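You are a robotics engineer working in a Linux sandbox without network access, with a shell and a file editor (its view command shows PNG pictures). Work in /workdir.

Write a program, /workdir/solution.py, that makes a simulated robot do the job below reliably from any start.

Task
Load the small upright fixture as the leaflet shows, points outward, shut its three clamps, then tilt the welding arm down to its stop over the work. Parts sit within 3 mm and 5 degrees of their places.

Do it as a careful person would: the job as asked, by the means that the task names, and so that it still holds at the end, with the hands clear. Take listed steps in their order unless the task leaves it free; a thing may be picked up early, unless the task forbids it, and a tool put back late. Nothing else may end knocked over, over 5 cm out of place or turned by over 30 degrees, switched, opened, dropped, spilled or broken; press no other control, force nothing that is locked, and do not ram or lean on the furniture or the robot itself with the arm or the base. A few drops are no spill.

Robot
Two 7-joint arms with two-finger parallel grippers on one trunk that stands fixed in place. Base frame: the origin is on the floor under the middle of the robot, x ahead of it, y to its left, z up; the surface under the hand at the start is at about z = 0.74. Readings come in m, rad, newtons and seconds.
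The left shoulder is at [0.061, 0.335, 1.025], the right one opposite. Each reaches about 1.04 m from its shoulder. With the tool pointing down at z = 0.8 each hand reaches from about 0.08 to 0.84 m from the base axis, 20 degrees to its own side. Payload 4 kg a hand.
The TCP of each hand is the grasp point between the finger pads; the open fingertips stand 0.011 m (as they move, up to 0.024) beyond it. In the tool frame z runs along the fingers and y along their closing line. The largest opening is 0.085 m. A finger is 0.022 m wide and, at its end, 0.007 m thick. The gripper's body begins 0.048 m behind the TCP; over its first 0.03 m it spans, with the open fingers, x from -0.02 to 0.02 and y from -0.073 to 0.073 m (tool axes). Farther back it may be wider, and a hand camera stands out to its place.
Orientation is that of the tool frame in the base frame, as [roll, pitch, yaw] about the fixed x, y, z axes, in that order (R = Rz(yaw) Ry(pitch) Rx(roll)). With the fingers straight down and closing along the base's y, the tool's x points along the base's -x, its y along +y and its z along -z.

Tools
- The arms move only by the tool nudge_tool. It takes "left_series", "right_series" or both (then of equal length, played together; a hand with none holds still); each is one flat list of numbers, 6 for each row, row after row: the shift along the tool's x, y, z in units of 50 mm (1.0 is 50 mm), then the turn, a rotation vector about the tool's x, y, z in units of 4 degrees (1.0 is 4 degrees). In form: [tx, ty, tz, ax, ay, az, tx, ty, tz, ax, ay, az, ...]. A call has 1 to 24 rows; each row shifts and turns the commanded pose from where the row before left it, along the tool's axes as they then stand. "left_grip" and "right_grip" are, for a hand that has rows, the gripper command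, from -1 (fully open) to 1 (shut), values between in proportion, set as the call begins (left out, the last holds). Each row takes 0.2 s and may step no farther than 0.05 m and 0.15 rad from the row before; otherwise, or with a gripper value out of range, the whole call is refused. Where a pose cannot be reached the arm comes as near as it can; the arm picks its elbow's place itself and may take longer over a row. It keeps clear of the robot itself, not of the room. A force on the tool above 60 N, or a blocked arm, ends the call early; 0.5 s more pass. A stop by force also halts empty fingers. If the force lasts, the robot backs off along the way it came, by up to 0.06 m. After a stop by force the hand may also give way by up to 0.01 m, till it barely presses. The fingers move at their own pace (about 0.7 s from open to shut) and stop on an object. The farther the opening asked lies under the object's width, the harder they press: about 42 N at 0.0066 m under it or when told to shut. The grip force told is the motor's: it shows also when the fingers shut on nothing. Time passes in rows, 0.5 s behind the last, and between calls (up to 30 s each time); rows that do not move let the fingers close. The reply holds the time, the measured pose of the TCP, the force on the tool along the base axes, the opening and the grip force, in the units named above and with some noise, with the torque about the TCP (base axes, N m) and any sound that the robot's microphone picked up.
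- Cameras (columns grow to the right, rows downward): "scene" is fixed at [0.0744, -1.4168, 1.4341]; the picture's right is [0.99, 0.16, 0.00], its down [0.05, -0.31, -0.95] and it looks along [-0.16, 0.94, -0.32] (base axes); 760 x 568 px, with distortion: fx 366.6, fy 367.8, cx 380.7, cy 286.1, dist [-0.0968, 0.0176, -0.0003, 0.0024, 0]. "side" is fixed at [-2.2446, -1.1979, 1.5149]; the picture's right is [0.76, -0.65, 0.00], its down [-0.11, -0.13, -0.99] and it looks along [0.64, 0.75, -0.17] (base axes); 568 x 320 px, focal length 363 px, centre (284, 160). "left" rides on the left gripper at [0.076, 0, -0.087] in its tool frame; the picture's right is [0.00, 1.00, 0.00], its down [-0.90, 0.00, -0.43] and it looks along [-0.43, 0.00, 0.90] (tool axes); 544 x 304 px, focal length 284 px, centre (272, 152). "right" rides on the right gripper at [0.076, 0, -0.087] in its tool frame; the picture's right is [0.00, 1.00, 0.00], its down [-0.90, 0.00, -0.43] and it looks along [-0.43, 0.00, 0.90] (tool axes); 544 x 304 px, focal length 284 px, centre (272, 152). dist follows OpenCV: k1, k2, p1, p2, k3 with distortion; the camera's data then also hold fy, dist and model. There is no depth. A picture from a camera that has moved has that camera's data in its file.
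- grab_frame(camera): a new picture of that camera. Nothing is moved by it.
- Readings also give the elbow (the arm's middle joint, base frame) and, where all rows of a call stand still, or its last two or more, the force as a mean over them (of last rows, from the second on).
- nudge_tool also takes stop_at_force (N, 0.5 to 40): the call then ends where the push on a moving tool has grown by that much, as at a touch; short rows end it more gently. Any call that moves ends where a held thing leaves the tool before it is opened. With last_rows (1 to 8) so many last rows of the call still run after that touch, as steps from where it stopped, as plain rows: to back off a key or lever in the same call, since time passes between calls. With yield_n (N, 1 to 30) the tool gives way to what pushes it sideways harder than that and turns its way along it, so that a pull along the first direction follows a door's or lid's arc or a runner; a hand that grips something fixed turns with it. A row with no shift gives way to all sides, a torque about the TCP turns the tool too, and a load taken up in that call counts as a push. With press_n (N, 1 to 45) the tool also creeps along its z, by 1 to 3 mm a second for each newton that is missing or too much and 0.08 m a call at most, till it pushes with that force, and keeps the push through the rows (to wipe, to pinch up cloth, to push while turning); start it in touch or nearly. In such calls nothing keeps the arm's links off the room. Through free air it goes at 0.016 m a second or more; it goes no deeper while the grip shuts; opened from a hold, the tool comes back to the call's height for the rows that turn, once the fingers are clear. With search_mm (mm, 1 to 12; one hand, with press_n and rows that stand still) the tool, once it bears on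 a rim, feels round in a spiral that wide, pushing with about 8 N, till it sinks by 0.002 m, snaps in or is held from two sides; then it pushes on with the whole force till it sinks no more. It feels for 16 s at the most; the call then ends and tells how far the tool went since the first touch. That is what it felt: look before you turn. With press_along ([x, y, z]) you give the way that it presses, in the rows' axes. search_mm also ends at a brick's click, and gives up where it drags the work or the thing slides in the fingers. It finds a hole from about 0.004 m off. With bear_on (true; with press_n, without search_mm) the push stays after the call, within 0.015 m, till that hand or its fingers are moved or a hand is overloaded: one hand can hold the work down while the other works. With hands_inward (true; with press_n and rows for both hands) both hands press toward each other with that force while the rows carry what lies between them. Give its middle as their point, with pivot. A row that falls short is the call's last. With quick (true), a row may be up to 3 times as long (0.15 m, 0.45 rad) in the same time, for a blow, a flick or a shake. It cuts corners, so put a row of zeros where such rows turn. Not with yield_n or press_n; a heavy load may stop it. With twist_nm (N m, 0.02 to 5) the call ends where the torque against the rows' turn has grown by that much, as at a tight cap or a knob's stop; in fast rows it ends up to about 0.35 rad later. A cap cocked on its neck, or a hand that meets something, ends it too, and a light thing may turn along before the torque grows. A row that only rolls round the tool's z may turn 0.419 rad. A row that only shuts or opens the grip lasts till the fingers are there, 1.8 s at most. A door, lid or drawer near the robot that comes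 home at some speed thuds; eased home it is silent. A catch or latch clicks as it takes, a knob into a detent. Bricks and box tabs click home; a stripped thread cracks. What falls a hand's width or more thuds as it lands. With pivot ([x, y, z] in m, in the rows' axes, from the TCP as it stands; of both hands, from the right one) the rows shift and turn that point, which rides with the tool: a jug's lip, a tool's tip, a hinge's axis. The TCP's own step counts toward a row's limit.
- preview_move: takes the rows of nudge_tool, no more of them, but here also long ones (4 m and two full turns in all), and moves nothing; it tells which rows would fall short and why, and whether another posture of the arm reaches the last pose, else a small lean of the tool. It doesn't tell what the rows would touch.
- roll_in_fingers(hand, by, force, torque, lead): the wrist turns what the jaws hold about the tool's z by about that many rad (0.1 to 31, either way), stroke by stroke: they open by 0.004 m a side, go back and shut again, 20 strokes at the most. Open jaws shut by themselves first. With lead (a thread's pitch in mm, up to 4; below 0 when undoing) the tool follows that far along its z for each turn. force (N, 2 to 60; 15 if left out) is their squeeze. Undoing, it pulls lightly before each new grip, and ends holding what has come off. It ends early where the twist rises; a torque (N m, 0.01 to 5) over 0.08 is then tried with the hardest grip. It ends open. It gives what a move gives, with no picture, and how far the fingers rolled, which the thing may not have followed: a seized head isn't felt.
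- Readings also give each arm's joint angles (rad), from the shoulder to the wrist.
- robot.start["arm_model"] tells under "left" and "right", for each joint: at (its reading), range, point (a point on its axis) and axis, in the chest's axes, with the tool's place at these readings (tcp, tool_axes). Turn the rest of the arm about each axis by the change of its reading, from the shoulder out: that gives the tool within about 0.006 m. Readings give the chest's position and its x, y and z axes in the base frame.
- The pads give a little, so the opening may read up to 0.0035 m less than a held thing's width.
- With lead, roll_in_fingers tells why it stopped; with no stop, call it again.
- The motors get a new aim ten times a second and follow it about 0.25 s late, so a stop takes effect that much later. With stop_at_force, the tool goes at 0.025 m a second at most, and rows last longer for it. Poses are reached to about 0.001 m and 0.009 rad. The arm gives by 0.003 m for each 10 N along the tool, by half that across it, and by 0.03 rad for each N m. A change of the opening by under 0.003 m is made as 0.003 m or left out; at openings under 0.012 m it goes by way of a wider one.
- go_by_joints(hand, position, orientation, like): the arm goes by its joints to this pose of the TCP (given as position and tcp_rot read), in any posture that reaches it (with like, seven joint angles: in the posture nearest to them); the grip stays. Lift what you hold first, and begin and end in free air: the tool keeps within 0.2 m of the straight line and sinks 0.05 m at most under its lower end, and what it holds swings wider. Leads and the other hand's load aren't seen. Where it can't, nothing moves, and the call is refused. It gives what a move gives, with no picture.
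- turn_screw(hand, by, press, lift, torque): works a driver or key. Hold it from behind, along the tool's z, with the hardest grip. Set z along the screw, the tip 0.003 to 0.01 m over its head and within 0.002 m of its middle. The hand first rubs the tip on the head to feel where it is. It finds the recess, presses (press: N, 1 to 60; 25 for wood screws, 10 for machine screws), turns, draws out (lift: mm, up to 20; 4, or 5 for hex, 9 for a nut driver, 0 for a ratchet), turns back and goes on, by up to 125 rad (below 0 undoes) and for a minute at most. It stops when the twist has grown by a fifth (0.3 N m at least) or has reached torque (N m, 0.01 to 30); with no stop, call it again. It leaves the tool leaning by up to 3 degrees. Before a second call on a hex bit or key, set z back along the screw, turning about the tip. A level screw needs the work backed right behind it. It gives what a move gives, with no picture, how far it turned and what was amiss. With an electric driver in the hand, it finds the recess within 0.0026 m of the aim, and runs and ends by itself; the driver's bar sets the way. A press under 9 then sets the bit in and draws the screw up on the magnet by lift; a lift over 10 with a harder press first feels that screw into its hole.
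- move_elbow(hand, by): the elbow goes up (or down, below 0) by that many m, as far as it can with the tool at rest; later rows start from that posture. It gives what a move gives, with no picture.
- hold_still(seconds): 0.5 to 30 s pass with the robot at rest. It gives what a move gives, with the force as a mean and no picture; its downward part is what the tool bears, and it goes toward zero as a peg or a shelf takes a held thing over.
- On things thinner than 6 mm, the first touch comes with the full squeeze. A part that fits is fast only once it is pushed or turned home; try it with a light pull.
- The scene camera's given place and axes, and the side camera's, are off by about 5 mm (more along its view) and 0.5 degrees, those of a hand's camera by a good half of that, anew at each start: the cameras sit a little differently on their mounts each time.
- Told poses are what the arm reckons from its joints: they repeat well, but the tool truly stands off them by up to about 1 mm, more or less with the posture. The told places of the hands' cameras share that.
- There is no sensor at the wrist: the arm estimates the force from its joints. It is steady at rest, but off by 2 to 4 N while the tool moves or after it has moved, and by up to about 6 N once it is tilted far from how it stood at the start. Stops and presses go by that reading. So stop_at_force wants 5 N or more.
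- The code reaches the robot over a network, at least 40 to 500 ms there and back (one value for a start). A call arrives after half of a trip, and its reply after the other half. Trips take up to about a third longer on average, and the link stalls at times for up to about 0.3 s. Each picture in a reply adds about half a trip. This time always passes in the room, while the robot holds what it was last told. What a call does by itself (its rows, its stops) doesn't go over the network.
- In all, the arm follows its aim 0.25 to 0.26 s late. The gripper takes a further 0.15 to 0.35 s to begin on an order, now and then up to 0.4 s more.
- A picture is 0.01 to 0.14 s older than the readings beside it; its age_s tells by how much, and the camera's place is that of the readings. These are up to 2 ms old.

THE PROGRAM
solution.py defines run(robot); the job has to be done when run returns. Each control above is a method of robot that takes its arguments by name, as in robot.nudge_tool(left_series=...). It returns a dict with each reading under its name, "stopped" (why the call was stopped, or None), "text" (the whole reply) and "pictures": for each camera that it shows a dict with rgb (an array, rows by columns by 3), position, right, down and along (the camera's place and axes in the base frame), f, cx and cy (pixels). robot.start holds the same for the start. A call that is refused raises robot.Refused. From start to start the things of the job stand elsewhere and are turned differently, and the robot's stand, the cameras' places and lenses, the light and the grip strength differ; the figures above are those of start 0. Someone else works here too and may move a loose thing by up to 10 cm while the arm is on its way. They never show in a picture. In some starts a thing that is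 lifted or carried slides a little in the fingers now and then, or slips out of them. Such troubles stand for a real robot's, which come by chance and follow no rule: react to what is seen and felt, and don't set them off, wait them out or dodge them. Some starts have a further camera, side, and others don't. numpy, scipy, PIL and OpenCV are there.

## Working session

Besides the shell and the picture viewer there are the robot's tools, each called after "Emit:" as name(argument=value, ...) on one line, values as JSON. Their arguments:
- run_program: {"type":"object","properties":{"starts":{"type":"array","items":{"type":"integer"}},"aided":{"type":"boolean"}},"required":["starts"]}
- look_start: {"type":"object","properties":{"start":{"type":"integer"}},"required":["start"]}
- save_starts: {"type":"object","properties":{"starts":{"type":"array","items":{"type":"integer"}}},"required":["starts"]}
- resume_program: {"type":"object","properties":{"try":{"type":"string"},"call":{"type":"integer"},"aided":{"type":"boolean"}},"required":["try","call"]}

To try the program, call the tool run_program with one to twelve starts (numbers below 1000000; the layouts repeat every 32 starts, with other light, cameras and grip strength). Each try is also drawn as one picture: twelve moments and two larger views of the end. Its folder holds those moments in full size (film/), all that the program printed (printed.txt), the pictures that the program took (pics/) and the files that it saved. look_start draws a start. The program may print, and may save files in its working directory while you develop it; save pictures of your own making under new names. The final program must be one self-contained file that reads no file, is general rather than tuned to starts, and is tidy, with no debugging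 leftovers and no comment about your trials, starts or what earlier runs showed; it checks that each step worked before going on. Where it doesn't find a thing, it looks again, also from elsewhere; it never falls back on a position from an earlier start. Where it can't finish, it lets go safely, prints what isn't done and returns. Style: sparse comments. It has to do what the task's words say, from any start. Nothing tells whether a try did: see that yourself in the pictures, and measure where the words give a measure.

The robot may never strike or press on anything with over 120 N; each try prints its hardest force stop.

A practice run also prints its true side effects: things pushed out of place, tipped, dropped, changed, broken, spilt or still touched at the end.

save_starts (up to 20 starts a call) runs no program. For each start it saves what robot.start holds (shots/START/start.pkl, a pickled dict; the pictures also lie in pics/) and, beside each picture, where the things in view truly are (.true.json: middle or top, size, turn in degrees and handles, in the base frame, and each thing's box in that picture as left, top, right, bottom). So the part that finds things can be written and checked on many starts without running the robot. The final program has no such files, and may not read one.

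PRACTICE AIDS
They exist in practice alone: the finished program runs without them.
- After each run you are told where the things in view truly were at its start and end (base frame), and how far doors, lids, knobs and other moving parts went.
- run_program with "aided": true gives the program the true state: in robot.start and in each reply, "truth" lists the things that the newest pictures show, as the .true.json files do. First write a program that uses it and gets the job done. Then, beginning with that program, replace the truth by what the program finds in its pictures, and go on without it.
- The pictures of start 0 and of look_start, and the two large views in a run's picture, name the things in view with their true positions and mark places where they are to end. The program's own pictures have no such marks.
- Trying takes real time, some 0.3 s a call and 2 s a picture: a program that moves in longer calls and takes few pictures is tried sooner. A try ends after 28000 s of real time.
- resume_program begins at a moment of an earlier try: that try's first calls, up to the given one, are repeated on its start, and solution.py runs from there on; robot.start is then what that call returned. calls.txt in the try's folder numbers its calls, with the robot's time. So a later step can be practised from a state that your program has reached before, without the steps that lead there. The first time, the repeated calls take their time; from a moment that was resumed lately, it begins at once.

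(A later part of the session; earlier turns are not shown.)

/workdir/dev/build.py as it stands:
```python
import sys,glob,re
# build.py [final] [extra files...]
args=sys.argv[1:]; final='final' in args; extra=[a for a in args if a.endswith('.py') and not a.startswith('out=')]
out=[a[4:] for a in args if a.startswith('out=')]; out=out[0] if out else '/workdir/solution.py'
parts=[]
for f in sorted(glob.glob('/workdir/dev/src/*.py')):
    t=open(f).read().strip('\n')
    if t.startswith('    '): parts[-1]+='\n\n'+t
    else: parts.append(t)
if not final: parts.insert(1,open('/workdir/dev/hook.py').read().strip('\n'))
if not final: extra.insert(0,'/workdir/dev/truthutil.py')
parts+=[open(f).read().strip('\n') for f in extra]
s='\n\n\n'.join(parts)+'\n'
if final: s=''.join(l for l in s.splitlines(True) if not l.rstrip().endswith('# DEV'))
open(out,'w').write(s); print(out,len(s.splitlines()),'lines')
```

Emit:
run_program(starts=[22,23,24,25,26,27,28,29,30,31])

```text
start 22: the program ran to its end; ended at 993 s after 472 calls; force stops 0; side effects: none; picture: runs/028_start22/film.png
truly, at the start (base frame, m): spigot foot middle [0.484, -0.238, 0.751], turned 121.0 degrees; pointed upright middle [0.615, 0.172, 0.752], turned -89.0 degrees; spigot foot middle [0.649, -0.267, 0.751], turned -146.0 degrees; pointed upright middle [0.605, 0.247, 0.752], turned -103.0 degrees; short cross tube middle [0.479, 0.04, 0.75], turned -110.0 degrees; left fixture clamp lever middle [0.545, 0.089, 0.892], turned to 98.0 degrees (shut 0.0, open 98.0); left fixture clamp plunger middle [0.586, 0.073, 0.892], slid to 0.0121 (shut -0.001, open 0.014); right fixture clamp lever middle [0.545, -0.179, 0.892], turned to 98.0 degrees (shut 0.0, open 98.0); right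 fixture clamp plunger middle [0.586, -0.162, 0.892], slid to 0.0121 (shut -0.001, open 0.014); middle fixture clamp lever middle [0.526, -0.045, 0.862], turned to 98.0 degrees (shut 0.0, open 98.0); middle fixture clamp plunger middle [0.542, -0.045, 0.822], slid to 0.0121 (shut -0.001, open 0.014); welding arm middle [0.709, -0.037, 0.932], turned to 0.0 degrees (shut 0.0, open 50.0); clamp bridge middle [0.565, 0.338, 0.748], turned -90.0 degrees; clamp bridge middle [0.565, 0.395, 0.748], turned -90.0 degrees
truly, at the end (base frame, m): spigot foot middle [0.585, -0.12, 0.781], turned -180.0 degrees; pointed upright middle [0.584, -0.12, 0.869], turned 90.0 degrees; spigot foot middle [0.585, 0.031, 0.781], turned -180.0 degrees; pointed upright middle [0.585, 0.031, 0.869], turned -90.0 degrees; short cross tube middle [0.582, -0.044, 0.82], turned -90.0 degrees
truly, parts that move: left fixture clamp lever turns from 0 (shut) to 98 (open) degrees: 98 at the start, -0 to 98 on the way, -0 at the end; left fixture clamp plunger slides from -1 (shut) to 14 (open) mm: 12.1 at the start, 0 to 12.1 on the way, 0 at the end; right fixture clamp lever turns from 0 (shut) to 98 (open) degrees: 98 at the start, -0 to 98 on the way, -0 at the end; right fixture clamp plunger slides from -1 (shut) to 14 (open) mm: 12.1 at the start, 0 to 12.1 on the way, 0 at the end; middle fixture clamp lever turns from 0 (shut) to 98 (open) degrees: 98 at the start, -0 to 98 on the way, -0 at the end; middle fixture clamp plunger slides from -1 (shut) to 14 (open) mm: 12.1 at the start, 0 to 12.1 on the way, 0 at the end; welding arm turns from 0 (shut) to 50 (open) degrees: 0 at the start, 0 to 50 on the way, 50 at the end
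load the left foot: the foot slipped out
The fixture is loaded and clamped, the welding arm is down.

start 23: the program ran to its end; ended at 1040 s after 627 calls; force stops 0; side effects: none; picture: runs/028_start23/film.png
truly, at the start (base frame, m): spigot foot middle [0.574, -0.472, 0.751], turned 24.0 degrees; pointed upright middle [0.51, -0.141, 0.752], turned -94.0 degrees; spigot foot middle [0.662, -0.485, 0.751], turned 3.0 degrees; pointed upright middle [0.456, -0.03, 0.752], turned -90.0 degrees; short cross tube middle [0.374, -0.311, 0.75], turned 105.0 degrees; right fixture clamp lever middle [0.445, -0.479, 0.892], turned to 98.0 degrees (shut 0.0, open 98.0); right fixture clamp plunger middle [0.486, -0.463, 0.892], slid to 0.0121 (shut -0.001, open 0.014); middle fixture clamp lever middle [0.426, -0.345, 0.862], turned to 98.0 degrees (shut 0.0, open 98.0); welding arm middle [0.609, -0.337, 0.932], turned to 0.0 degrees (shut 0.0, open 50.0); left fixture clamp lever middle [0.445, -0.211, 0.892], turned to 98.0 degrees (shut 0.0, open 98.0); left fixture clamp plunger middle [0.486, -0.227, 0.892], slid to 0.0121 (shut -0.001, open 0.014); middle fixture clamp plunger middle [0.442, -0.345, 0.822], slid to 0.0121 (shut -0.001, open 0.014); star nut middle [0.585, 0.03, 0.751], turned -90.0 degrees; star nut middle [0.585, 0.095, 0.751], turned -90.0 degrees; clamp bridge middle [0.465, 0.038, 0.748], turned -90.0 degrees; clamp bridge middle [0.465, 0.095, 0.748], turned -90.0 degrees
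truly, at the end (base frame, m): spigot foot middle [0.574, -0.472, 0.751], turned 24.0 degrees; pointed upright middle [0.51, -0.141, 0.752], turned -94.0 degrees; spigot foot middle [0.672, -0.453, 0.751], turned 0.0 degrees; pointed upright middle [0.456, -0.03, 0.752], turned -90.0 degrees; short cross tube middle [0.374, -0.311, 0.75], turned 105.0 degrees; right fixture clamp lever middle [0.445, -0.479, 0.892], turned to 98.0 degrees (shut 0.0, open 98.0)
truly, parts that move: right fixture clamp lever turns from 0 (shut) to 98 (open) degrees: 98 at the start, 98 to 98 on the way, 98 at the end; right fixture clamp plunger slides from -1 (shut) to 14 (open) mm: 12.1 at the start, 12.1 to 12.1 on the way, 12.1 at the end; middle fixture clamp lever turns from 0 (shut) to 98 (open) degrees: 98 at the start, 98 to 98 on the way, 98 at the end; welding arm turns from 0 (shut) to 50 (open) degrees: 0 at the start, 0 to 0 on the way, 0 at the end; left fixture clamp lever turns from 0 (shut) to 98 (open) degrees: 98 at the start, 98 to 98 on the way, 98 at the end; left fixture clamp plunger slides from -1 (shut) to 14 (open) mm: 12.1 at the start, 12.1 to 12.1 on the way, 12.1 at the end; middle fixture clamp plunger slides from -1 (shut) to 14 (open) mm: 12.1 at the start, 12.1 to 12.1 on the way, 12.1 at the end
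Not done: load the right foot, load the left foot, load the right upright, load the left upright, load the cross tube, check the loaded parts, shut the left clamp, shut the right clamp, shut the middle clamp, check the clamped parts, tilt the welding arm.

start 24: the program ran to its end; ended at 846 s after 380 calls; force stops 0; side effects: none; picture: runs/028_start24/film.png
truly, at the start (base frame, m): spigot foot middle [0.381, -0.236, 0.751], turned 162.0 degrees; pointed upright middle [0.424, 0.235, 0.752], turned -87.0 degrees; spigot foot middle [0.608, -0.174, 0.751], turned 77.0 degrees; pointed upright middle [0.426, 0.299, 0.752], turned -93.0 degrees; short cross tube middle [0.333, 0.111, 0.75], turned 90.0 degrees; left fixture clamp lever middle [0.395, 0.139, 0.892], turned to 98.0 degrees (shut 0.0, open 98.0); left fixture clamp plunger middle [0.436, 0.123, 0.892], slid to 0.0121 (shut -0.001, open 0.014); right fixture clamp lever middle [0.395, -0.129, 0.892], turned to 98.0 degrees (shut 0.0, open 98.0); right fixture clamp plunger middle [0.436, -0.113, 0.892], slid to 0.0121 (shut -0.001, open 0.014); middle fixture clamp lever middle [0.376, 0.005, 0.862], turned to 98.0 degrees (shut 0.0, open 98.0); welding arm middle [0.559, 0.013, 0.932], turned to 0.0 degrees (shut 0.0, open 50.0); star nut middle [0.535, 0.38, 0.751], turned -90.0 degrees; clamp bridge middle [0.415, 0.388, 0.748], turned -90.0 degrees; middle fixture clamp plunger middle [0.392, 0.005, 0.822], slid to 0.0121 (shut -0.001, open 0.014); star nut middle [0.535, 0.445, 0.751], turned -90.0 degrees; clamp bridge middle [0.415, 0.445, 0.748], turned -90.0 degrees
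truly, at the end (base frame, m): spigot foot middle [0.435, -0.07, 0.781], turned 180.0 degrees; pointed upright middle [0.434, -0.07, 0.868], turned 90.0 degrees; spigot foot middle [0.435, 0.08, 0.781], turned 180.0 degrees; pointed upright middle [0.435, 0.08, 0.869], turned -90.0 degrees; short cross tube middle [0.432, 0.005, 0.82], turned 90.0 degrees
truly, parts that move: left fixture clamp lever turns from 0 (shut) to 98 (open) degrees: 98 at the start, -0 to 98 on the way, -0 at the end; left fixture clamp plunger slides from -1 (shut) to 14 (open) mm: 12.1 at the start, 0 to 12.1 on the way, 0 at the end; right fixture clamp lever turns from 0 (shut) to 98 (open) degrees: 98 at the start, -0 to 98 on the way, -0 at the end; right fixture clamp plunger slides from -1 (shut) to 14 (open) mm: 12.1 at the start, 0 to 12.1 on the way, 0 at the end; middle fixture clamp lever turns from 0 (shut) to 98 (open) degrees: 98 at the start, -0 to 98 on the way, -0 at the end; welding arm turns from 0 (shut) to 50 (open) degrees: 0 at the start, 0 to 50 on the way, 50 at the end; middle fixture clamp plunger slides from -1 (shut) to 14 (open) mm: 12.1 at the start, 0 to 12.2 on the way, 0 at the end
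The fixture is loaded and clamped, the welding arm is down.

start 25: the program ran to its end; ended at 834 s after 400 calls; force stops 0; side effects: none; picture: runs/028_start25/film.png
truly, at the start (base frame, m): spigot foot middle [0.668, -0.155, 0.751], turned 129.0 degrees; pointed upright middle [0.619, 0.277, 0.752], turned -83.0 degrees; spigot foot middle [0.436, 0.004, 0.751], turned -25.0 degrees; pointed upright middle [0.542, 0.347, 0.752], turned -82.0 degrees; short cross tube middle [0.436, 0.175, 0.75], turned -119.0 degrees; right fixture clamp lever middle [0.495, -0.079, 0.892], turned to 98.0 degrees (shut 0.0, open 98.0); left fixture clamp lever middle [0.495, 0.189, 0.892], turned to 98.0 degrees (shut 0.0, open 98.0); right fixture clamp plunger middle [0.536, -0.062, 0.892], slid to 0.0121 (shut -0.001, open 0.014); left fixture clamp plunger middle [0.536, 0.173, 0.892], slid to 0.0121 (shut -0.001, open 0.014); middle fixture clamp lever middle [0.476, 0.055, 0.862], turned to 98.0 degrees (shut 0.0, open 98.0); middle fixture clamp plunger middle [0.492, 0.055, 0.822], slid to 0.0121 (shut -0.001, open 0.014); welding arm middle [0.659, 0.063, 0.932], turned to 0.0 degrees (shut 0.0, open 50.0); clamp bridge middle [0.515, 0.438, 0.748], turned -90.0 degrees; clamp bridge middle [0.515, 0.495, 0.748], turned -90.0 degrees; star nut middle [0.635, 0.43, 0.751], turned -90.0 degrees; star nut middle [0.635, 0.495, 0.751], turned -90.0 degrees
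truly, at the end (base frame, m): spigot foot middle [0.535, 0.131, 0.781], turned 90.0 degrees; pointed upright middle [0.534, -0.02, 0.868], turned 90.0 degrees; spigot foot middle [0.535, -0.02, 0.781], turned 0.0 degrees; pointed upright middle [0.535, 0.13, 0.869], turned -91.0 degrees; short cross tube middle [0.532, 0.055, 0.82], turned -90.0 degrees
truly, parts that move: right fixture clamp lever turns from 0 (shut) to 98 (open) degrees: 98 at the start, -0 to 98 on the way, -0 at the end; left fixture clamp lever turns from 0 (shut) to 98 (open) degrees: 98 at the start, -0 to 98 on the way, -0 at the end; right fixture clamp plunger slides from -1 (shut) to 14 (open) mm: 12.1 at the start, 0 to 12.1 on the way, 0 at the end; left fixture clamp plunger slides from -1 (shut) to 14 (open) mm: 12.1 at the start, 0 to 12.1 on the way, 0 at the end; middle fixture clamp lever turns from 0 (shut) to 98 (open) degrees: 98 at the start, -0 to 98 on the way, -0 at the end; middle fixture clamp plunger slides from -1 (shut) to 14 (open) mm: 12.1 at the start, 0 to 12.1 on the way, 0 at the end; welding arm turns from 0 (shut) to 50 (open) degrees: 0 at the start, 0 to 50 on the way, 50 at the end
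load the right foot: the foot is not where it was
The fixture is loaded and clamped, the welding arm is down.

start 26: the program ran to its end; ended at 1278 s after 518 calls; force stops 0; side effects: none; picture: runs/028_start26/film.png
truly, at the start (base frame, m): spigot foot middle [0.29, -0.122, 0.751], turned 58.0 degrees; pointed upright middle [0.445, 0.152, 0.752], turned -109.0 degrees; spigot foot middle [0.496, -0.143, 0.751], turned 78.0 degrees; pointed upright middle [0.454, 0.278, 0.752], turned -93.0 degrees; short cross tube middle [0.249, 0.0, 0.75], turned 85.0 degrees; welding arm middle [0.509, -0.037, 0.932], turned to 0.0 degrees (shut 0.0, open 50.0); right fixture clamp plunger middle [0.386, -0.163, 0.892], slid to 0.0121 (shut -0.001, open 0.014); right fixture clamp lever middle [0.345, -0.179, 0.892], turned to 98.0 degrees (shut 0.0, open 98.0); left fixture clamp plunger middle [0.386, 0.073, 0.892], slid to 0.0121 (shut -0.001, open 0.014); left fixture clamp lever middle [0.345, 0.089, 0.892], turned to 98.0 degrees (shut 0.0, open 98.0); middle fixture clamp lever middle [0.326, -0.045, 0.862], turned to 98.0 degrees (shut 0.0, open 98.0); middle fixture clamp plunger middle [0.342, -0.045, 0.822], slid to 0.0121 (shut -0.001, open 0.014); leaflet middle [0.744, -0.045, 1.013], turned -90.0 degrees; star nut middle [0.485, 0.33, 0.751], turned -90.0 degrees; clamp bridge middle [0.365, 0.338, 0.748], turned -90.0 degrees
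truly, at the end (base frame, m): spigot foot middle [0.385, 0.03, 0.781], turned 0.0 degrees; pointed upright middle [0.384, -0.12, 0.868], turned 90.0 degrees; spigot foot middle [0.385, -0.12, 0.781], turned 90.0 degrees; pointed upright middle [0.384, 0.03, 0.869], turned -90.0 degrees; short cross tube middle [0.382, -0.045, 0.82], turned 90.0 degrees
truly, parts that move: welding arm turns from 0 (shut) to 50 (open) degrees: 0 at the start, 0 to 50 on the way, 50 at the end; right fixture clamp plunger slides from -1 (shut) to 14 (open) mm: 12.1 at the start, 0 to 12.1 on the way, 0 at the end; right fixture clamp lever turns from 0 (shut) to 98 (open) degrees: 98 at the start, -0 to 98 on the way, -0 at the end; left fixture clamp plunger slides from -1 (shut) to 14 (open) mm: 12.1 at the start, 0 to 12.1 on the way, 0 at the end; left fixture clamp lever turns from 0 (shut) to 98 (open) degrees: 98 at the start, -0 to 98 on the way, -0 at the end; middle fixture clamp lever turns from 0 (shut) to 98 (open) degrees: 98 at the start, -0 to 98 on the way, -0 at the end; middle fixture clamp plunger slides from -1 (shut) to 14 (open) mm: 12.1 at the start, 0 to 12.1 on the way, 0 at the end
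The fixture is loaded and clamped, the welding arm is down.

start 27: the program ran to its end; ended at 860 s after 422 calls; force stops 0; side effects: none; picture: runs/028_start27/film.png
truly, at the start (base frame, m): spigot foot middle [0.55, -0.327, 0.751], turned -22.0 degrees; pointed upright middle [0.672, 0.107, 0.752], turned -90.0 degrees; spigot foot middle [0.678, -0.336, 0.751], turned -99.0 degrees; pointed upright middle [0.634, 0.223, 0.752], turned -85.0 degrees; short cross tube middle [0.523, -0.049, 0.75], turned -78.0 degrees; right fixture clamp lever middle [0.595, -0.229, 0.892], turned to 98.0 degrees (shut 0.0, open 98.0); left fixture clamp lever middle [0.595, 0.039, 0.892], turned to 98.0 degrees (shut 0.0, open 98.0); right fixture clamp plunger middle [0.636, -0.213, 0.892], slid to 0.0121 (shut -0.001, open 0.014); middle fixture clamp lever middle [0.576, -0.095, 0.862], turned to 98.0 degrees (shut 0.0, open 98.0); left fixture clamp plunger middle [0.636, 0.023, 0.892], slid to 0.0121 (shut -0.001, open 0.014); middle fixture clamp plunger middle [0.592, -0.095, 0.822], slid to 0.0121 (shut -0.001, open 0.014)
truly, at the end (base frame, m): spigot foot middle [0.635, -0.02, 0.781], turned 0.0 degrees; pointed upright middle [0.634, -0.17, 0.869], turned 90.0 degrees; spigot foot middle [0.635, -0.17, 0.781], turned 180.0 degrees; pointed upright middle [0.635, -0.02, 0.869], turned -90.0 degrees; short cross tube middle [0.632, -0.094, 0.82], turned -90.0 degrees
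truly, parts that move: right fixture clamp lever turns from 0 (shut) to 98 (open) degrees: 98 at the start, -0 to 98 on the way, -0 at the end; left fixture clamp lever turns from 0 (shut) to 98 (open) degrees: 98 at the start, -0 to 98 on the way, -0 at the end; right fixture clamp plunger slides from -1 (shut) to 14 (open) mm: 12.1 at the start, 0 to 12.1 on the way, 0 at the end; middle fixture clamp lever turns from 0 (shut) to 98 (open) degrees: 98 at the start, -0 to 98 on the way, -0 at the end; left fixture clamp plunger slides from -1 (shut) to 14 (open) mm: 12.1 at the start, 0 to 12.1 on the way, 0 at the end; middle fixture clamp plunger slides from -1 (shut) to 14 (open) mm: 12.1 at the start, 0 to 12.1 on the way, 0 at the end; welding arm turns from 0 (shut) to 50 (open) degrees: 0 at the start, 0 to 50 on the way, 50 at the end
The fixture is loaded and clamped, the welding arm is down.

start 28: the program ran to its end; ended at 1009 s after 447 calls; force stops 0; side effects: none; picture: runs/028_start28/film.png
truly, at the start (base frame, m): spigot foot middle [0.59, -0.217, 0.751], turned -82.0 degrees; pointed upright middle [0.455, 0.178, 0.752], turned -101.0 degrees; spigot foot middle [0.388, -0.258, 0.751], turned -24.0 degrees; pointed upright middle [0.392, 0.279, 0.752], turned -99.0 degrees; short cross tube middle [0.338, 0.036, 0.75], turned 75.0 degrees; left fixture clamp lever middle [0.395, 0.089, 0.892], turned to 98.0 degrees (shut 0.0, open 98.0); left fixture clamp plunger middle [0.436, 0.073, 0.892], slid to 0.0121 (shut -0.001, open 0.014); right fixture clamp plunger middle [0.436, -0.163, 0.892], slid to 0.0121 (shut -0.001, open 0.014); right fixture clamp lever middle [0.395, -0.179, 0.892], turned to 98.0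 degrees (shut 0.0, open 98.0); welding arm middle [0.559, -0.037, 0.932], turned to 0.0 degrees (shut 0.0, open 50.0); middle fixture clamp lever middle [0.376, -0.045, 0.862], turned to 98.0 degrees (shut 0.0, open 98.0); middle fixture clamp plunger middle [0.392, -0.045, 0.822], slid to 0.0121 (shut -0.001, open 0.014); clamp bridge middle [0.415, 0.338, 0.748], turned -90.0 degrees; star nut middle [0.535, 0.33, 0.751], turned -90.0 degrees; leaflet middle [0.794, -0.045, 1.013], turned -90.0 degrees; clamp bridge middle [0.415, 0.395, 0.748], turned -90.0 degrees
truly, at the end (base frame, m): spigot foot middle [0.435, 0.03, 0.781], turned 90.0 degrees; pointed upright middle [0.435, -0.12, 0.868], turned 90.0 degrees; spigot foot middle [0.435, -0.12, 0.781], turned 0.0 degrees; pointed upright middle [0.435, 0.03, 0.869], turned -90.0 degrees; short cross tube middle [0.432, -0.046, 0.82], turned 90.0 degrees
truly, parts that move: left fixture clamp lever turns from 0 (shut) to 98 (open) degrees: 98 at the start, -0 to 98 on the way, -0 at the end; left fixture clamp plunger slides from -1 (shut) to 14 (open) mm: 12.1 at the start, 0 to 12.1 on the way, 0 at the end; right fixture clamp plunger slides from -1 (shut) to 14 (open) mm: 12.1 at the start, 0 to 12.1 on the way, 0 at the end; right fixture clamp lever turns from 0 (shut) to 98 (open) degrees: 98 at the start, -0 to 98 on the way, -0 at the end; welding arm turns from 0 (shut) to 50 (open) degrees: 0 at the start, 0 to 50 on the way, 50 at the end; middle fixture clamp lever turns from 0 (shut) to 98 (open) degrees: 98 at the start, -0 to 98 on the way, -0 at the end; middle fixture clamp plunger slides from -1 (shut) to 14 (open) mm: 12.1 at the start, 0 to 12.1 on the way, 0 at the end
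load the left foot: the foot is not where it was
The fixture is loaded and clamped, the welding arm is down.

start 29: the program ran to its end; ended at 821 s after 404 calls; force stops 0; side effects: none; picture: runs/028_start29/film.png
truly, at the start (base frame, m): spigot foot middle [0.659, -0.199, 0.751], turned 44.0 degrees; pointed upright middle [0.508, 0.124, 0.752], turned -89.0 degrees; spigot foot middle [0.448, -0.316, 0.751], turned 158.0 degrees; pointed upright middle [0.526, 0.217, 0.752], turned -82.0 degrees; short cross tube middle [0.436, -0.002, 0.75], turned 115.0 degrees; left fixture clamp lever middle [0.495, 0.039, 0.892], turned to 98.0 degrees (shut 0.0, open 98.0); left fixture clamp plunger middle [0.536, 0.023, 0.892], slid to 0.0121 (shut -0.001, open 0.014); right fixture clamp lever middle [0.495, -0.229, 0.892], turned to 98.0 degrees (shut 0.0, open 98.0); middle fixture clamp lever middle [0.476, -0.095, 0.862], turned to 98.0 degrees (shut 0.0, open 98.0); right fixture clamp plunger middle [0.536, -0.213, 0.892], slid to 0.0121 (shut -0.001, open 0.014); welding arm middle [0.659, -0.087, 0.932], turned to 0.0 degrees (shut 0.0, open 50.0); middle fixture clamp plunger middle [0.492, -0.095, 0.822], slid to 0.0121 (shut -0.001, open 0.014); clamp bridge middle [0.515, 0.288, 0.748], turned -90.0 degrees; clamp bridge middle [0.515, 0.345, 0.748], turned -90.0 degrees; star nut middle [0.635, 0.28, 0.751], turned -90.0 degrees
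truly, at the end (base frame, m): spigot foot middle [0.535, -0.17, 0.781], turned 0.0 degrees; pointed upright middle [0.534, -0.17, 0.869], turned 90.0 degrees; spigot foot middle [0.535, -0.02, 0.781], turned 180.0 degrees; pointed upright middle [0.535, -0.02, 0.869], turned -90.0 degrees; short cross tube middle [0.532, -0.095, 0.82], turned 90.0 degrees
truly, parts that move: left fixture clamp lever turns from 0 (shut) to 98 (open) degrees: 98 at the start, -0 to 98 on the way, -0 at the end; left fixture clamp plunger slides from -1 (shut) to 14 (open) mm: 12.1 at the start, 0 to 12.1 on the way, 0 at the end; right fixture clamp lever turns from 0 (shut) to 98 (open) degrees: 98 at the start, -0 to 98 on the way, -0 at the end; middle fixture clamp lever turns from 0 (shut) to 98 (open) degrees: 98 at the start, -0 to 98 on the way, -0 at the end; right fixture clamp plunger slides from -1 (shut) to 14 (open) mm: 12.1 at the start, 0 to 12.1 on the way, 0 at the end; welding arm turns from 0 (shut) to 50 (open) degrees: 0 at the start, 0 to 50 on the way, 50 at the end; middle fixture clamp plunger slides from -1 (shut) to 14 (open) mm: 12.1 at the start, 0 to 12.1 on the way, 0 at the end
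load the right upright: the upright is not where it was
The fixture is loaded and clamped, the welding arm is down.

start 30: the program ran to its end; ended at 854 s after 403 calls; force stops 0; side effects: none; picture: runs/028_start30/film.png
truly, at the start (base frame, m): spigot foot middle [0.407, -0.27, 0.751], turned -19.0 degrees; pointed upright middle [0.387, 0.183, 0.752], turned -100.0 degrees; spigot foot middle [0.339, -0.129, 0.751], turned 25.0 degrees; pointed upright middle [0.411, 0.26, 0.752], turned -93.0 degrees; short cross tube middle [0.342, 0.069, 0.75], turned -56.0 degrees; right fixture clamp lever middle [0.395, -0.179, 0.892], turned to 98.0 degrees (shut 0.0, open 98.0); right fixture clamp plunger middle [0.436, -0.162, 0.892], slid to 0.0121 (shut -0.001, open 0.014); welding arm middle [0.559, -0.037, 0.932], turned to 0.0 degrees (shut 0.0, open 50.0); middle fixture clamp lever middle [0.376, -0.045, 0.862], turned to 98.0 degrees (shut 0.0, open 98.0); left fixture clamp lever middle [0.395, 0.089, 0.892], turned to 98.0 degrees (shut 0.0, open 98.0); left fixture clamp plunger middle [0.436, 0.073, 0.892], slid to 0.0121 (shut -0.001, open 0.014); middle fixture clamp plunger middle [0.392, -0.045, 0.822], slid to 0.0121 (shut -0.001, open 0.014); clamp bridge middle [0.415, 0.338, 0.748], turned -90.0 degrees; leaflet middle [0.782, -0.043, 1.013], turned -90.0 degrees; star nut middle [0.535, 0.33, 0.751], turned -90.0 degrees; clamp bridge middle [0.415, 0.395, 0.748], turned -90.0 degrees
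truly, at the end (base frame, m): spigot foot middle [0.434, 0.031, 0.781], turned 0.0 degrees; pointed upright middle [0.434, -0.12, 0.869], turned 90.0 degrees; spigot foot middle [0.435, -0.12, 0.781], turned 90.0 degrees; pointed upright middle [0.434, 0.03, 0.869], turned -89.0 degrees; short cross tube middle [0.432, -0.045, 0.82], turned -90.0 degrees
truly, parts that move: right fixture clamp lever turns from 0 (shut) to 98 (open) degrees: 98 at the start, -0 to 98 on the way, -0 at the end; right fixture clamp plunger slides from -1 (shut) to 14 (open) mm: 12.1 at the start, 0 to 12.1 on the way, 0 at the end; welding arm turns from 0 (shut) to 50 (open) degrees: 0 at the start, 0 to 50 on the way, 50 at the end; middle fixture clamp lever turns from 0 (shut) to 98 (open) degrees: 98 at the start, -0 to 98 on the way, -0 at the end; left fixture clamp lever turns from 0 (shut) to 98 (open) degrees: 98 at the start, -0 to 98 on the way, -0 at the end; left fixture clamp plunger slides from -1 (shut) to 14 (open) mm: 12.1 at the start, 0 to 12.1 on the way, 0 at the end; middle fixture clamp plunger slides from -1 (shut) to 14 (open) mm: 12.1 at the start, 0 to 12.1 on the way, 0 at the end
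The fixture is loaded and clamped, the welding arm is down.

start 31: the program ran to its end; ended at 953 s after 431 calls; force stops 0; side effects: none; picture: runs/028_start31/film.png
truly, at the start (base frame, m): spigot foot middle [0.289, -0.035, 0.751], turned 121.0 degrees; pointed upright middle [0.39, 0.29, 0.752], turned -95.0 degrees; spigot foot middle [0.353, -0.179, 0.751], turned -37.0 degrees; pointed upright middle [0.355, 0.363, 0.752], turned -77.0 degrees; short cross tube middle [0.253, 0.157, 0.75], turned -89.0 degrees; right fixture clamp plunger middle [0.386, -0.062, 0.892], slid to 0.0121 (shut -0.001, open 0.014); right fixture clamp lever middle [0.345, -0.079, 0.892], turned to 98.0 degrees (shut 0.0, open 98.0); welding arm middle [0.509, 0.063, 0.932], turned to 0.0 degrees (shut 0.0, open 50.0); middle fixture clamp lever middle [0.326, 0.055, 0.862], turned to 98.0 degrees (shut 0.0, open 98.0); middle fixture clamp plunger middle [0.342, 0.055, 0.822], slid to 0.0121 (shut -0.001, open 0.014); left fixture clamp plunger middle [0.386, 0.173, 0.892], slid to 0.0121 (shut -0.001, open 0.014); left fixture clamp lever middle [0.345, 0.189, 0.892], turned to 98.0 degrees (shut 0.0, open 98.0); leaflet middle [0.744, 0.055, 1.013], turned -90.0 degrees; star nut middle [0.485, 0.43, 0.751], turned -90.0 degrees; clamp bridge middle [0.365, 0.438, 0.748], turned -90.0 degrees; clamp bridge middle [0.365, 0.495, 0.748], turned -90.0 degrees
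truly, at the end (base frame, m): spigot foot middle [0.385, -0.02, 0.781], turned -180.0 degrees; pointed upright middle [0.384, -0.02, 0.868], turned 90.0 degrees; spigot foot middle [0.384, 0.13, 0.781], turned 0.0 degrees; pointed upright middle [0.384, 0.13, 0.868], turned -90.0 degrees; short cross tube middle [0.382, 0.055, 0.82], turned -90.0 degrees
truly, parts that move: right fixture clamp plunger slides from -1 (shut) to 14 (open) mm: 12.1 at the start, 0 to 12.1 on the way, 0 at the end; right fixture clamp lever turns from 0 (shut) to 98 (open) degrees: 98 at the start, -0 to 98 on the way, -0 at the end; welding arm turns from 0 (shut) to 50 (open) degrees: 0 at the start, 0 to 50 on the way, 50 at the end; middle fixture clamp lever turns from 0 (shut) to 98 (open) degrees: 98 at the start, -0 to 98 on the way, -0 at the end; middle fixture clamp plunger slides from -1 (shut) to 14 (open) mm: 12.1 at the start, 0 to 12.1 on the way, 0 at the end; left fixture clamp plunger slides from -1 (shut) to 14 (open) mm: 12.1 at the start, 0 to 12.1 on the way, 0 at the end; left fixture clamp lever turns from 0 (shut) to 98 (open) degrees: 98 at the start, -0 to 98 on the way, -0 at the end
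load the right foot: the foot is not where it was
The fixture is loaded and clamped, the welding arm is down.
```

```bash
cd /workdir; head -c 3000 runs/028_start23/calls.txt | cut -c1-150 | head -20; python dev/build.py
```

```text
1 3.3 s nudge_tool
2 7.2 s nudge_tool
3 8.3 s hold_still
4 8.6 s grab_frame
5 14.6 s nudge_tool
6 20.0 s nudge_tool
7 21.9 s nudge_tool
8 23.0 s hold_still
9 23.1 s grab_frame
10 30.3 s nudge_tool
11 35.1 s nudge_tool
12 38.4 s nudge_tool
13 39.5 s hold_still
14 39.7 s grab_frame
15 42.8 s nudge_tool
16 43.9 s hold_still
17 44.0 s grab_frame
18 57.1 s nudge_tool
19 58.2 s hold_still
20 58.3 s grab_frame
/workdir/solution.py 2438 lines
```

Emit:
run_program(starts=[23], aided=true)

```text
start 23: the program ran to its end; ended at 270 s after 151 calls; force stops 0; side effects: none; picture: runs/029_start23/film.png
truly, at the start (base frame, m): spigot foot middle [0.574, -0.472, 0.751], turned 24.0 degrees; pointed upright middle [0.51, -0.141, 0.752], turned -94.0 degrees; spigot foot middle [0.662, -0.485, 0.751], turned 3.0 degrees; pointed upright middle [0.456, -0.03, 0.752], turned -90.0 degrees; short cross tube middle [0.374, -0.311, 0.75], turned 105.0 degrees; right fixture clamp lever middle [0.445, -0.479, 0.892], turned to 98.0 degrees (shut 0.0, open 98.0); right fixture clamp plunger middle [0.486, -0.463, 0.892], slid to 0.0121 (shut -0.001, open 0.014); middle fixture clamp lever middle [0.426, -0.345, 0.862], turned to 98.0 degrees (shut 0.0, open 98.0); welding arm middle [0.609, -0.337, 0.932], turned to 0.0 degrees (shut 0.0, open 50.0); left fixture clamp lever middle [0.445, -0.211, 0.892], turned to 98.0 degrees (shut 0.0, open 98.0); left fixture clamp plunger middle [0.486, -0.227, 0.892], slid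 to 0.0121 (shut -0.001, open 0.014); middle fixture clamp plunger middle [0.442, -0.345, 0.822], slid to 0.0121 (shut -0.001, open 0.014); star nut middle [0.585, 0.03, 0.751], turned -90.0 degrees; star nut middle [0.585, 0.095, 0.751], turned -90.0 degrees; clamp bridge middle [0.465, 0.038, 0.748], turned -90.0 degrees; clamp bridge middle [0.465, 0.095, 0.748], turned -90.0 degrees
truly, at the end (base frame, m): spigot foot middle [0.574, -0.472, 0.751], turned 24.0 degrees; pointed upright middle [0.51, -0.141, 0.752], turned -94.0 degrees; spigot foot middle [0.752, -0.473, 0.751], turned 1.0 degrees; pointed upright middle [0.456, -0.03, 0.752], turned -90.0 degrees; short cross tube middle [0.374, -0.311, 0.75], turned 105.0 degrees; right fixture clamp lever middle [0.445, -0.479, 0.892], turned to 98.0 degrees (shut 0.0, open 98.0)
truly, parts that move: right fixture clamp lever turns from 0 (shut) to 98 (open) degrees: 98 at the start, 98 to 98 on the way, 98 at the end; right fixture clamp plunger slides from -1 (shut) to 14 (open) mm: 12.1 at the start, 12.1 to 12.1 on the way, 12.1 at the end; middle fixture clamp lever turns from 0 (shut) to 98 (open) degrees: 98 at the start, 98 to 98 on the way, 98 at the end; welding arm turns from 0 (shut) to 50 (open) degrees: 0 at the start, 0 to 0 on the way, 0 at the end; left fixture clamp lever turns from 0 (shut) to 98 (open) degrees: 98 at the start, 98 to 98 on the way, 98 at the end; left fixture clamp plunger slides from -1 (shut) to 14 (open) mm: 12.1 at the start, 12.1 to 12.1 on the way, 12.1 at the end; middle fixture clamp plunger slides from -1 (shut) to 14 (open) mm: 12.1 at the start, 12.1 to 12.1 on the way, 12.1 at the end
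load the right foot: the foot is not where it was
load the right foot: no way to move the foot on
load the right foot: no way to move the foot on
load the right foot: no way to move the foot on
load the right foot: no way to move the foot on
load the right foot: no way to move the foot on
load the right foot: no way to move the foot on
load the right foot: no way to move the foot on
load the right foot: no way to move the foot on
load the right foot: no way to move the foot on
load the right foot: no way to move the foot on
Not done: load the right foot, load the left foot, load the right upright, load the left upright, load the cross tube, check the loaded parts, shut the left clamp, shut the right clamp, shut the middle clamp, check the clamped parts, tilt the welding arm.
```

```bash
cd /workdir; cat dev/lg.sh; grep -v "^   #\|trial\|register\|searched\|fits" runs/029_start23/log.txt | cut -c1-200 | head -90
```

```text
#!/bin/bash
# lg.sh folder : condensed log
grep -vE "hold_ |^   shot|^register|   cand|grab |go_by|^   #.*nudge|   trial|   route|   swung|   fits|   hemmed|^clutter|^calibrate|^part " $1/log.txt | sed -E 's/ +/ /g; s/\[ /[/g; s/ \]/]/g' | cut -c1-${2:-170}
   route (2.35, 1.01, 3) 0.94
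   route (1.75, 0.46, 4) 0.38
   shot 0 
   route (2.25, 0.18, 18) 0.53
   shot 1 
calibrate left 0 0.94 [-0.92 -3.14 -0.47 -0.03  0.04 -0.09] [-1.5  -3.07  3.18 -0.06 -0.31 -0.07] [(98, 1.0), (98, 0.99), (98, 0.99), (231, 0.9), (372, 0.92), (272, 0.94)]
   route (4.1, 0.91, 8) 1.06
   route (1.05, 0.0, 4) 0.27
   shot 2 
   route (0.73, 0.0, 4) 0.4
   shot 3 
calibrate right 0 0.92 [0.14 0.41 0.49 0.06 0.01 0.08] [ 1.03 -0.44 -6.35  0.02 -0.03  0.15] [(86, 0.97), (86, 0.98), (86, 0.98), (468, 0.92), (366, 0.87), (269, 0.92)]
   cand foot [ 176.9 -140.2   -0. ] [-0.  -0.   3.3] [(0.91, 0.78)] 81
   cand foot [  88.9 -127.3    0. ] [ 0.  -0.  22.9] [(0.97, 0.91)] 77
   cand upright [-121.7  315.5   12. ] [-4.4 89.9 -4.6] [(1.0, 0.76), (0.94, 0.67), (0.93, 0.68), (0.95, 0.65), (0.94, 0.71), (0.91, 0.7), (0.97, 0.65), (0.96, 0.64)] 320
   cand upright [-66.9 209.9  12.1] [-13.9  89.9 -17.5] [(0.94, 0.75), (0.99, 0.81), (0.95, 0.73), (0.95, 0.77), (0.9, 0.76), (0.95, 0.79), (0.97, 0.7), (0.98, 0.78)] 332
   cand upright [422.7  71.3  12.5] [90.   0.  -0.1] [(0.49, 0.41), (0.47, 0.44), (0.48, 0.27), (0.45, 0.35), (0.48, 0.35), (0.48, 0.45), (0.51, 0.31), (0.43, 0.42)] 36
   cand cross tube [-110.9   34.6    9.8] [   0.     0.  -164.8] [(0.95, 0.85)] 192
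part foot [  88.9 -127.3    0. ] [ 0.  -0.  22.9] ERR [-0.1 -0.3  0.  -1.1  0. ]
part upright [-66.9 209.9  12.1] [-13.9  89.9 -17.5] ERR [-0.2  0.1  0.2  0.4 90. ]
part upright [-121.7  315.5   12. ] [-4.4 89.9 -4.6] ERR [-0.8  0.1  0.2 -0.2 90. ]
part cross tube [-110.9   34.6    9.8] [   0.     0.  -164.8] ERR [ 0.1  0.6 -0.2  0.2  0. ]
part foot [ 176.9 -140.2   -0. ] [-0.  -0.   3.3] ERR [-0.1 -0.2 -0.   0.3  0. ]
clutter [(array([404., 125.]), array([21., 18.])), (array([352., 447.]), array([25., 70.])), (array([101., 433.]), array([7., 7.])), (array([ 94., 377.]), array([11.,  8.])), (array([  9., 381.]), arr
   hemmed [0.25 0.25 0.25]
   chain 10 [('right', array([ 172., -204.,    0.]), 3.3)]
PICK right foot right None 0 [ 176.9 -140.2   30.7] [-0.  -0.   3.3] [ 172. -204.    0.] [-0. -0.  0.]
   route (0.85, 0.0, 4) 0.29
   shot 4 inspect foot
locate foot [ 0.48 -0.46 -0.06 -0.02  0.02 -0.13] 0.81 73 [21, 21, 21, 22, 20, 22, 21, 18, 23, 21, 22] 0.12 [ 177.4 -140.7   -0.1] [-0.   0.   3.1] ERR [ 0.4 -0.7 -0.1  0.1  0. ]
   route (0.36, 0.0, 3) 0.21
   shot 5 confirm foot
locate foot [ 5.77 -4.32 -0.   -0.   -0.   -0.  ] 0.0 59 [-36, -30, -30, -32, -30, -32, -33, -32, -34, -32, -33] 0 [ 183.4 -144.7   -0.1] [-0.   0.   3.1] ERR [-83.6 -16.7  -0.1   2.1   0. ]
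SETBACK the foot is not where it was
   route (0.63, 0.0, 2) 0.25
   shot 6 survey
   cand foot [ 266.4 -127.9   -0. ] [-0.  -0.   1.4] [(0.92, 0.68)] 27
   cand foot [  89.6 -127.6    0. ] [-0.  -0.  23.8] [(0.92, 0.95)] 20
part foot [ 266.4 -127.9   -0. ] [-0.  -0.   1.4] ERR [-0.6  0.1 -0.   0.4  0. ]
   hemmed [0.25 0.25 0.25]
   route (1.6, 0.0, 8) 0.37
   shot 7 examine foot
   route (0.99, 0.59, 2) 0.22
   shot 8 examine foot
locate foot [-0.1  -0.86  0.06  0.13 -0.04 -0.05] 0.92 128 [53, 53, 54, 50, 53, 51, 53, 48, 37, 53, 40] 0 [  89.2 -128.1    0.1] [ 0.1 -0.  22.9] ERR [ 0.2 -1.1  0.1 -1.1  0. ]
   route (0.51, 0.0, 5) 0.33
   shot 9 examine foot
   route (0.19, 0.0, 2) 0.15
   shot 10 examine foot
locate foot [ 0.92 -0.35 -0.59  0.01 -0.03  0.65] 0.96 103 [46, 40, 47, 46, 44, 29, 41, 41, 46, 32, 45] 0.08 [ 267.3 -128.2   -0.6] [ 0.  -0.   2.1] ERR [ 0.3 -0.2 -0.6  1.1  0. ]
SETBACK no way to move the foot on 
   hemmed [0.25 0.25 0.25]
   route (0.4, 0.0, 4) 0.21
   shot 11 examine foot
   route (0.77, 0.44, 2) 0.21
   shot 12 examine foot
locate foot [ 0.33  0.4  -0.25 -0.02 -0.31 -0.87] 0.95 124 [56, 56, 56, 52, 54, 52, 56, 54, 49, 37, 54] 0 [  89.3 -127.6   -0.2] [ 0.1 -0.4 22. ] ERR [ 0.2 -0.7 -0.2 -2.   0. ]
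   route (0.51, 0.0, 5) 0.31
   shot 13 examine foot
   route (0.2, 0.0, 2) 0.14
   shot 14 examine foot
locate foot [-0.19  0.12  0.07  0.14  0.03  0.59] 0.95 103 [47, 47, 43, 43, 46, 33, 46, 47, 47, 38, 24] 0.08 [ 267.1 -128.1   -0.5] [ 0.1 -0.   2.7] ERR [ 0.1 -0.1 -0.5  1.7  0. ]
SETBACK no way to move the foot on 
   hemmed [0.25 0.25 0.25]
   route (0.4, 0.0, 4) 0.19
   shot 15 examine foot
   route (0.49, 0.26, 2) 0.18
   shot 16 examine foot
locate foot [ 0.26  1.3  -0.52  0.3   0.25  1.12] 0.93 125 [53, 52, 53, 54, 51, 49, 44, 44, 51, 52, -2] 0 [  89.1 -126.3   -0.7] [ 0.4 -0.1 23.1] ERR [ 0.1  0.6 -0.7 -0.9  0. ]
   route (0.51, 0.0, 5) 0.29
   shot 17 examine foot
   route (0.2, 0.0, 2) 0.14
   shot 18 examine foot
locate foot [ 0.63 -0.08 -0.38 -0.38 -0.27 -1.03] 0.96 103 [47, 45, 47, 47, 44, 31, 41, 30, 46, 29, 48] 0.08 [ 267.7 -128.1   -0.9] [-0.2 -0.3  1.7] ERR [ 0.7 -0.1 -0.9  0.7  0. ]
SETBACK no way to move the foot on 
   hemmed [0.25 0.25 0.25]
   route (0.4, 0.0, 4) 0.19
   shot 19 examine foot
   route (0.2, 0.06, 2) 0.15
   shot 20 examine foot
locate foot [-0.69 -1.55  0.7  -0.15  0.11 -0.06] 0.94 128 [56, 56, 55, 55, 54, 53, 49, 50, 55, 38, 57] 0 [  89. -128.   -0.] [ 0.3 -0.  23.1] ERR [ 0.1 -1.1 -0.  -0.9  0. ]
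   route (0.51, 0.0, 5) 0.3
   shot 21 examine foot
   route (0.2, 0.0, 2) 0.14
   shot 22 examine foot
locate foot [ 0.3   0.01 -0.28 -0.31 -0.31 -1.12] 0.95 105 [47, 47, 47, 43, 46, 45, 46, 23, 45, 47, 47] 0.08 [ 268.  -128.1   -1.2] [-0.5 -0.6  0.5] ERR [ 0.9 -0.  -1.2 -0.5  0. ]
SETBACK no way to move the foot on 
   hemmed [0.25 0.25 0.25]
   route (0.4, 0.0, 4) 0.21
   shot 23 examine foot
```

```bash
cd /workdir; cat dev/show.py; cat dev/fake.py | head -80; ls runs/028_start23 runs/028_start23/pics | head -60
```

```text
# show.py run cols scale shot...   (overlay of the model as it stood when the shot was taken)
import sys; sys.path.insert(0,'/workdir/dev')
import warnings; warnings.simplefilter('ignore')
from off import *
import off
KN={k.name:k for k in (FOOT,UPRIGHT,CROSS)}
def open_run(run):
    d=glob.glob(f'/workdir/runs/{int(run):03d}_*')[0] if str(run).isdigit() else run
    r=R(); r.start,shots=pickle.load(open(d+'/shots.pkl','rb'))
    if shots[0]['lens'].shape!=(4,4):
        keep=sol._LOG[0]; sol._LOG[0]=open('/dev/null','w')
        for hand in ('left','right'):
            j=Job(r); arm=j.arms[hand=='left']
            for a in j.arms: a.base=a.mean_base=shots[-1]['base']
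            j.calibrate(arm,[View(arm,r.start['pictures'][hand])]+[View(arm,s['pic']) for s in shots[:4] if s['hand']==hand])
            for s in shots:
                if s['hand']==hand: s['lens']=arm.lens; s['base_']=arm.mean_base
        for s in shots: s['base']=s['base_']
        sol._LOG[0]=keep; pickle.dump((r.start,shots),open(d+'/shots.pkl','wb'))
    return r,shots
def restore(r,sh):
    j=Job(r); arm=j.arms[sh['hand']=='left']; arm.readings.update(sh['last']); arm.readings['truth']=sh['truth']
    for a in j.arms: a.base=a.mean_base=sh['base']; a.wood=sh['wood']
    arm.lens=sh['lens']; arm.calibrated=True; j.arms_in_use=list(j.arms)
    for n,p,s in sh['parts']:
        q=Part(KN[n],p); q.slot=s or None; j.parts.append(q)
    if sh['load'] is not None: arm.load=j.parts[sh['load']]; arm.hold=sh['hold']
    for l,a in zip((*j.clamps,j.welder),sh['levers']): l.angle=a
    return j,arm,View(arm,sh['pic'])
if __name__=='__main__':
    r,shots=open_run(sys.argv[1]); ims=[]; sol._LOG[0]=open('/dev/null','w')
    for k in sys.argv[4:]:
        sh=shots[int(k.rstrip('p'))]; j,arm,v=restore(r,sh); j.register(v)
        if arm.load: arm.load.pose=arm.tool@arm.hold
        items=[] if k.endswith('p') else [(p.kind.edges,p.pose,j.blockers(p),(0,255,0)) for p in j.parts]
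        im=draw(v,items,float(sys.argv[3]),rgb=sh['pic']['rgb']); cv2.putText(im,k+' '+sh['tag'],(4,14),0,0.5,(0,255,255),1); ims.append(im)
    mont(ims,int(sys.argv[2]))
# Kinematic stand-in for the robot: tests planning only, with true poses in place of vision.
import sys; sys.path.insert(0,'/workdir/dev')
from off import *
import os,traceback
class Fake:
    class Refused(Exception): pass
    def __init__(s,start):
        s.start=start; s.r=dict(start); s.ch={h:Chain(start,h) for h in('left','right')}; s.t=0; s.calls=0; s.swings=0; s.job=None; s.pics=0; s.mingap=99; s.log=[]
        s.q={h:np.array(start[h+'_joint angles']) for h in s.ch}; s.aim={h:s.ch[h].forward(s.q[h][None])[0][0] for h in s.ch}
        for h in s.ch: s.set(h)
        s.start=dict(s.r)
    def set(s,h):
        T=s.ch[h].forward(s.q[h][None])[0][0]
        s.r[h+'_position']=T[:3,3]/1000; s.r[h+'_tcp_rot']=Rotation.from_matrix(T[:3,:3]).as_euler('xyz'); s.r[h+'_joint angles']=s.q[h].copy()
    def reply(s,stopped=None,text=''):
        s.calls+=1; s.t+=0.6; return dict(s.r,stopped=stopped,text=text,time=s.t)
    def hold_still(s,seconds): s.t+=seconds; return s.reply()
    def nudge_tool(s,left_series=None,right_series=None,left_grip=None,right_grip=None,stop_at_force=None):
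        h='left' if left_series else 'right'; rows=np.reshape(left_series or right_series,(-1,6)); g=left_grip if h=='left' else right_grip
        assert len(rows)<=24 and norm(rows[:,:3],axis=1).max()<=1 and norm(rows[:,3:],axis=1).max()*4<=8.59
        arm=s.job.arms[h=='left']
        if g is not None:
            w=85*(1-g)/2; T=arm.base@s.aim[h]
            for p in s.job.parts:
                if gaps((T@box(-10,10,-5,5,0,20))[None,None],p.boxes(),1)[0]<0: w=max(w,p.kind.width-1)
            if norm(T[:3,3]-s.job.welder.grip(s.job.welder.angle))<15: w=max(w,24)
            s.r[h+'_opening']=w/1000
        for row in rows:
            nxt=s.aim[h]@twist(row*(50,50,50,4,4,4)); s.t+=max(0.2,norm(row[:3])*50/25*bool(stop_at_force))
            if stop_at_force and s.floor is not None and (arm.base@nxt)[2,3]<s.floor-0.5:
                s.set(h); s.r[h+'_position'][2]+=(s.floor-(arm.base@s.aim[h])[2,3])/1000; return s.reply('force')
            Q,m=s.ch[h].follow(s.q[h][None],[nxt,nxt])
            if s.ch[h].margin(Q[0,-1])<0 or norm(s.ch[h].forward(Q[:,-1])[0][0,:3,3]-nxt[:3,3])>1:
                s.set(h); return s.reply(text='out of reach')
            s.q[h]=Q[0,-1]; s.aim[h]=nxt
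        s.set(h); return s.reply()
    floor=None
    def go_by_joints(s,hand,position,orientation,like):
        s.q[hand]=np.array(like); s.aim[hand]=s.ch[hand].forward(s.q[hand][None])[0][0]; s.set(hand); s.t+=2.5; s.swings+=1; return s.reply()
def truth_parts(r,B):
    out=[]
    for t in r.truth:
        k=KINDS.get(t['name'])
        if not k: continue
        c=carry(B,np.array(t['centre'])*1000); R=frame(B[:3,:3])@turn(z=t['yaw'])
        if k is UPRIGHT: R=R@turn(z=90)@turn(y=90)
        if k is CROSS: R=R@turn(z=90)
        c[2]={FOOT:11,UPRIGHT:12.5,CROSS:10}[k]
        out.append(Part(k,shift(*c)@R@shift(*-k.middle)))
    return out
class FJob(Job):
    def snap(s,arm): s.robot.pics+=1; return None
    def register(s,v): pass
    def locate(s,*a,**k): return True
    def confirm(s,*a,**k): s.robot.pics+=1
    def map_bench(s,v): pass
    def check_hold(s,arm): s.robot.pics+=1
    def calibrate(s,arm,own): arm.calibrated=True
    def find_fixture(s):
        B=s.B
        for arm in s.arms: arm.base=arm.mean_base=B
        for arm in s.arms[::-1]:
            for x,y,hd in ((0,60,15),(60,150,75)):
                try: s.look(arm,(x,arm.side*y,30),440,-arm.side*hd)
                except NoWay as e: log('NOLOOK',arm.name,e)
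            arm.calibrated=True
        s.arms_in_use=list(s.arms)
    def find_parts(s,*a,**k):
        s.parts=s.P; s.free=on_bench(BENCH_GRID.points)
        s.clutter=np.array([box(-200,250,480,900,0,100)]+[shift(-20,y)@box(-60,60,-13,13,0,25) for y in(383,440)]+[shift(100,y)@box(-19,19,-19,19,0,25) for y in(375,440)])
    def lower(s,arm,release,slack=0):
        s.robot.floor=(release@inv(arm.hold))[2,3]
        try: return super().lower(arm,release,slack)
        finally: s.robot.floor=None; s.robot.aim[arm.name]=arm.aim
    def lever_angle(s,arm,lever):
        angles = np.arange(-15, lever.travel + 16)
        points = np.array([carry(lever.pose(a), [(lever.radius + r, 0, 0) for r in range(-9, 10, 3)]) for a in angles])
        s.look(arm, points[15:-15:8, 3], 170 + lever.radius, like=arm.tool, but=lever); return lever.travel
    def tilt(s,lever): super().tilt(lever); lever.home=True
import io
runs/028_start23:
calls.txt
film
film.png
pics
printed.txt
solution.py

runs/028_start23/pics:
000_left.json
000_left.png
000_right.json
000_right.png
000_scene.json
000_scene.png
000_side.json
000_side.png
005_left.json
005_left.png
012_left.json
012_left.png
019_right.json
019_right.png
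023_right.json
023_right.png
027_right.json
027_right.png
032_right.json
032_right.png
038_right.json
038_right.png
042_right.json
042_right.png
046_right.json
046_right.png
051_right.json
051_right.png
059_right.json
059_right.png
063_right.json
063_right.png
079_right.json
079_right.png
085_right.json
085_right.png
091_right.json
091_right.png
095_right.json
095_right.png
099_right.json
099_right.png
104_right.json
104_right.png
112_right.json
112_right.png
117_right.json
117_right.png
132_right.json
132_right.png
138_right.json
```

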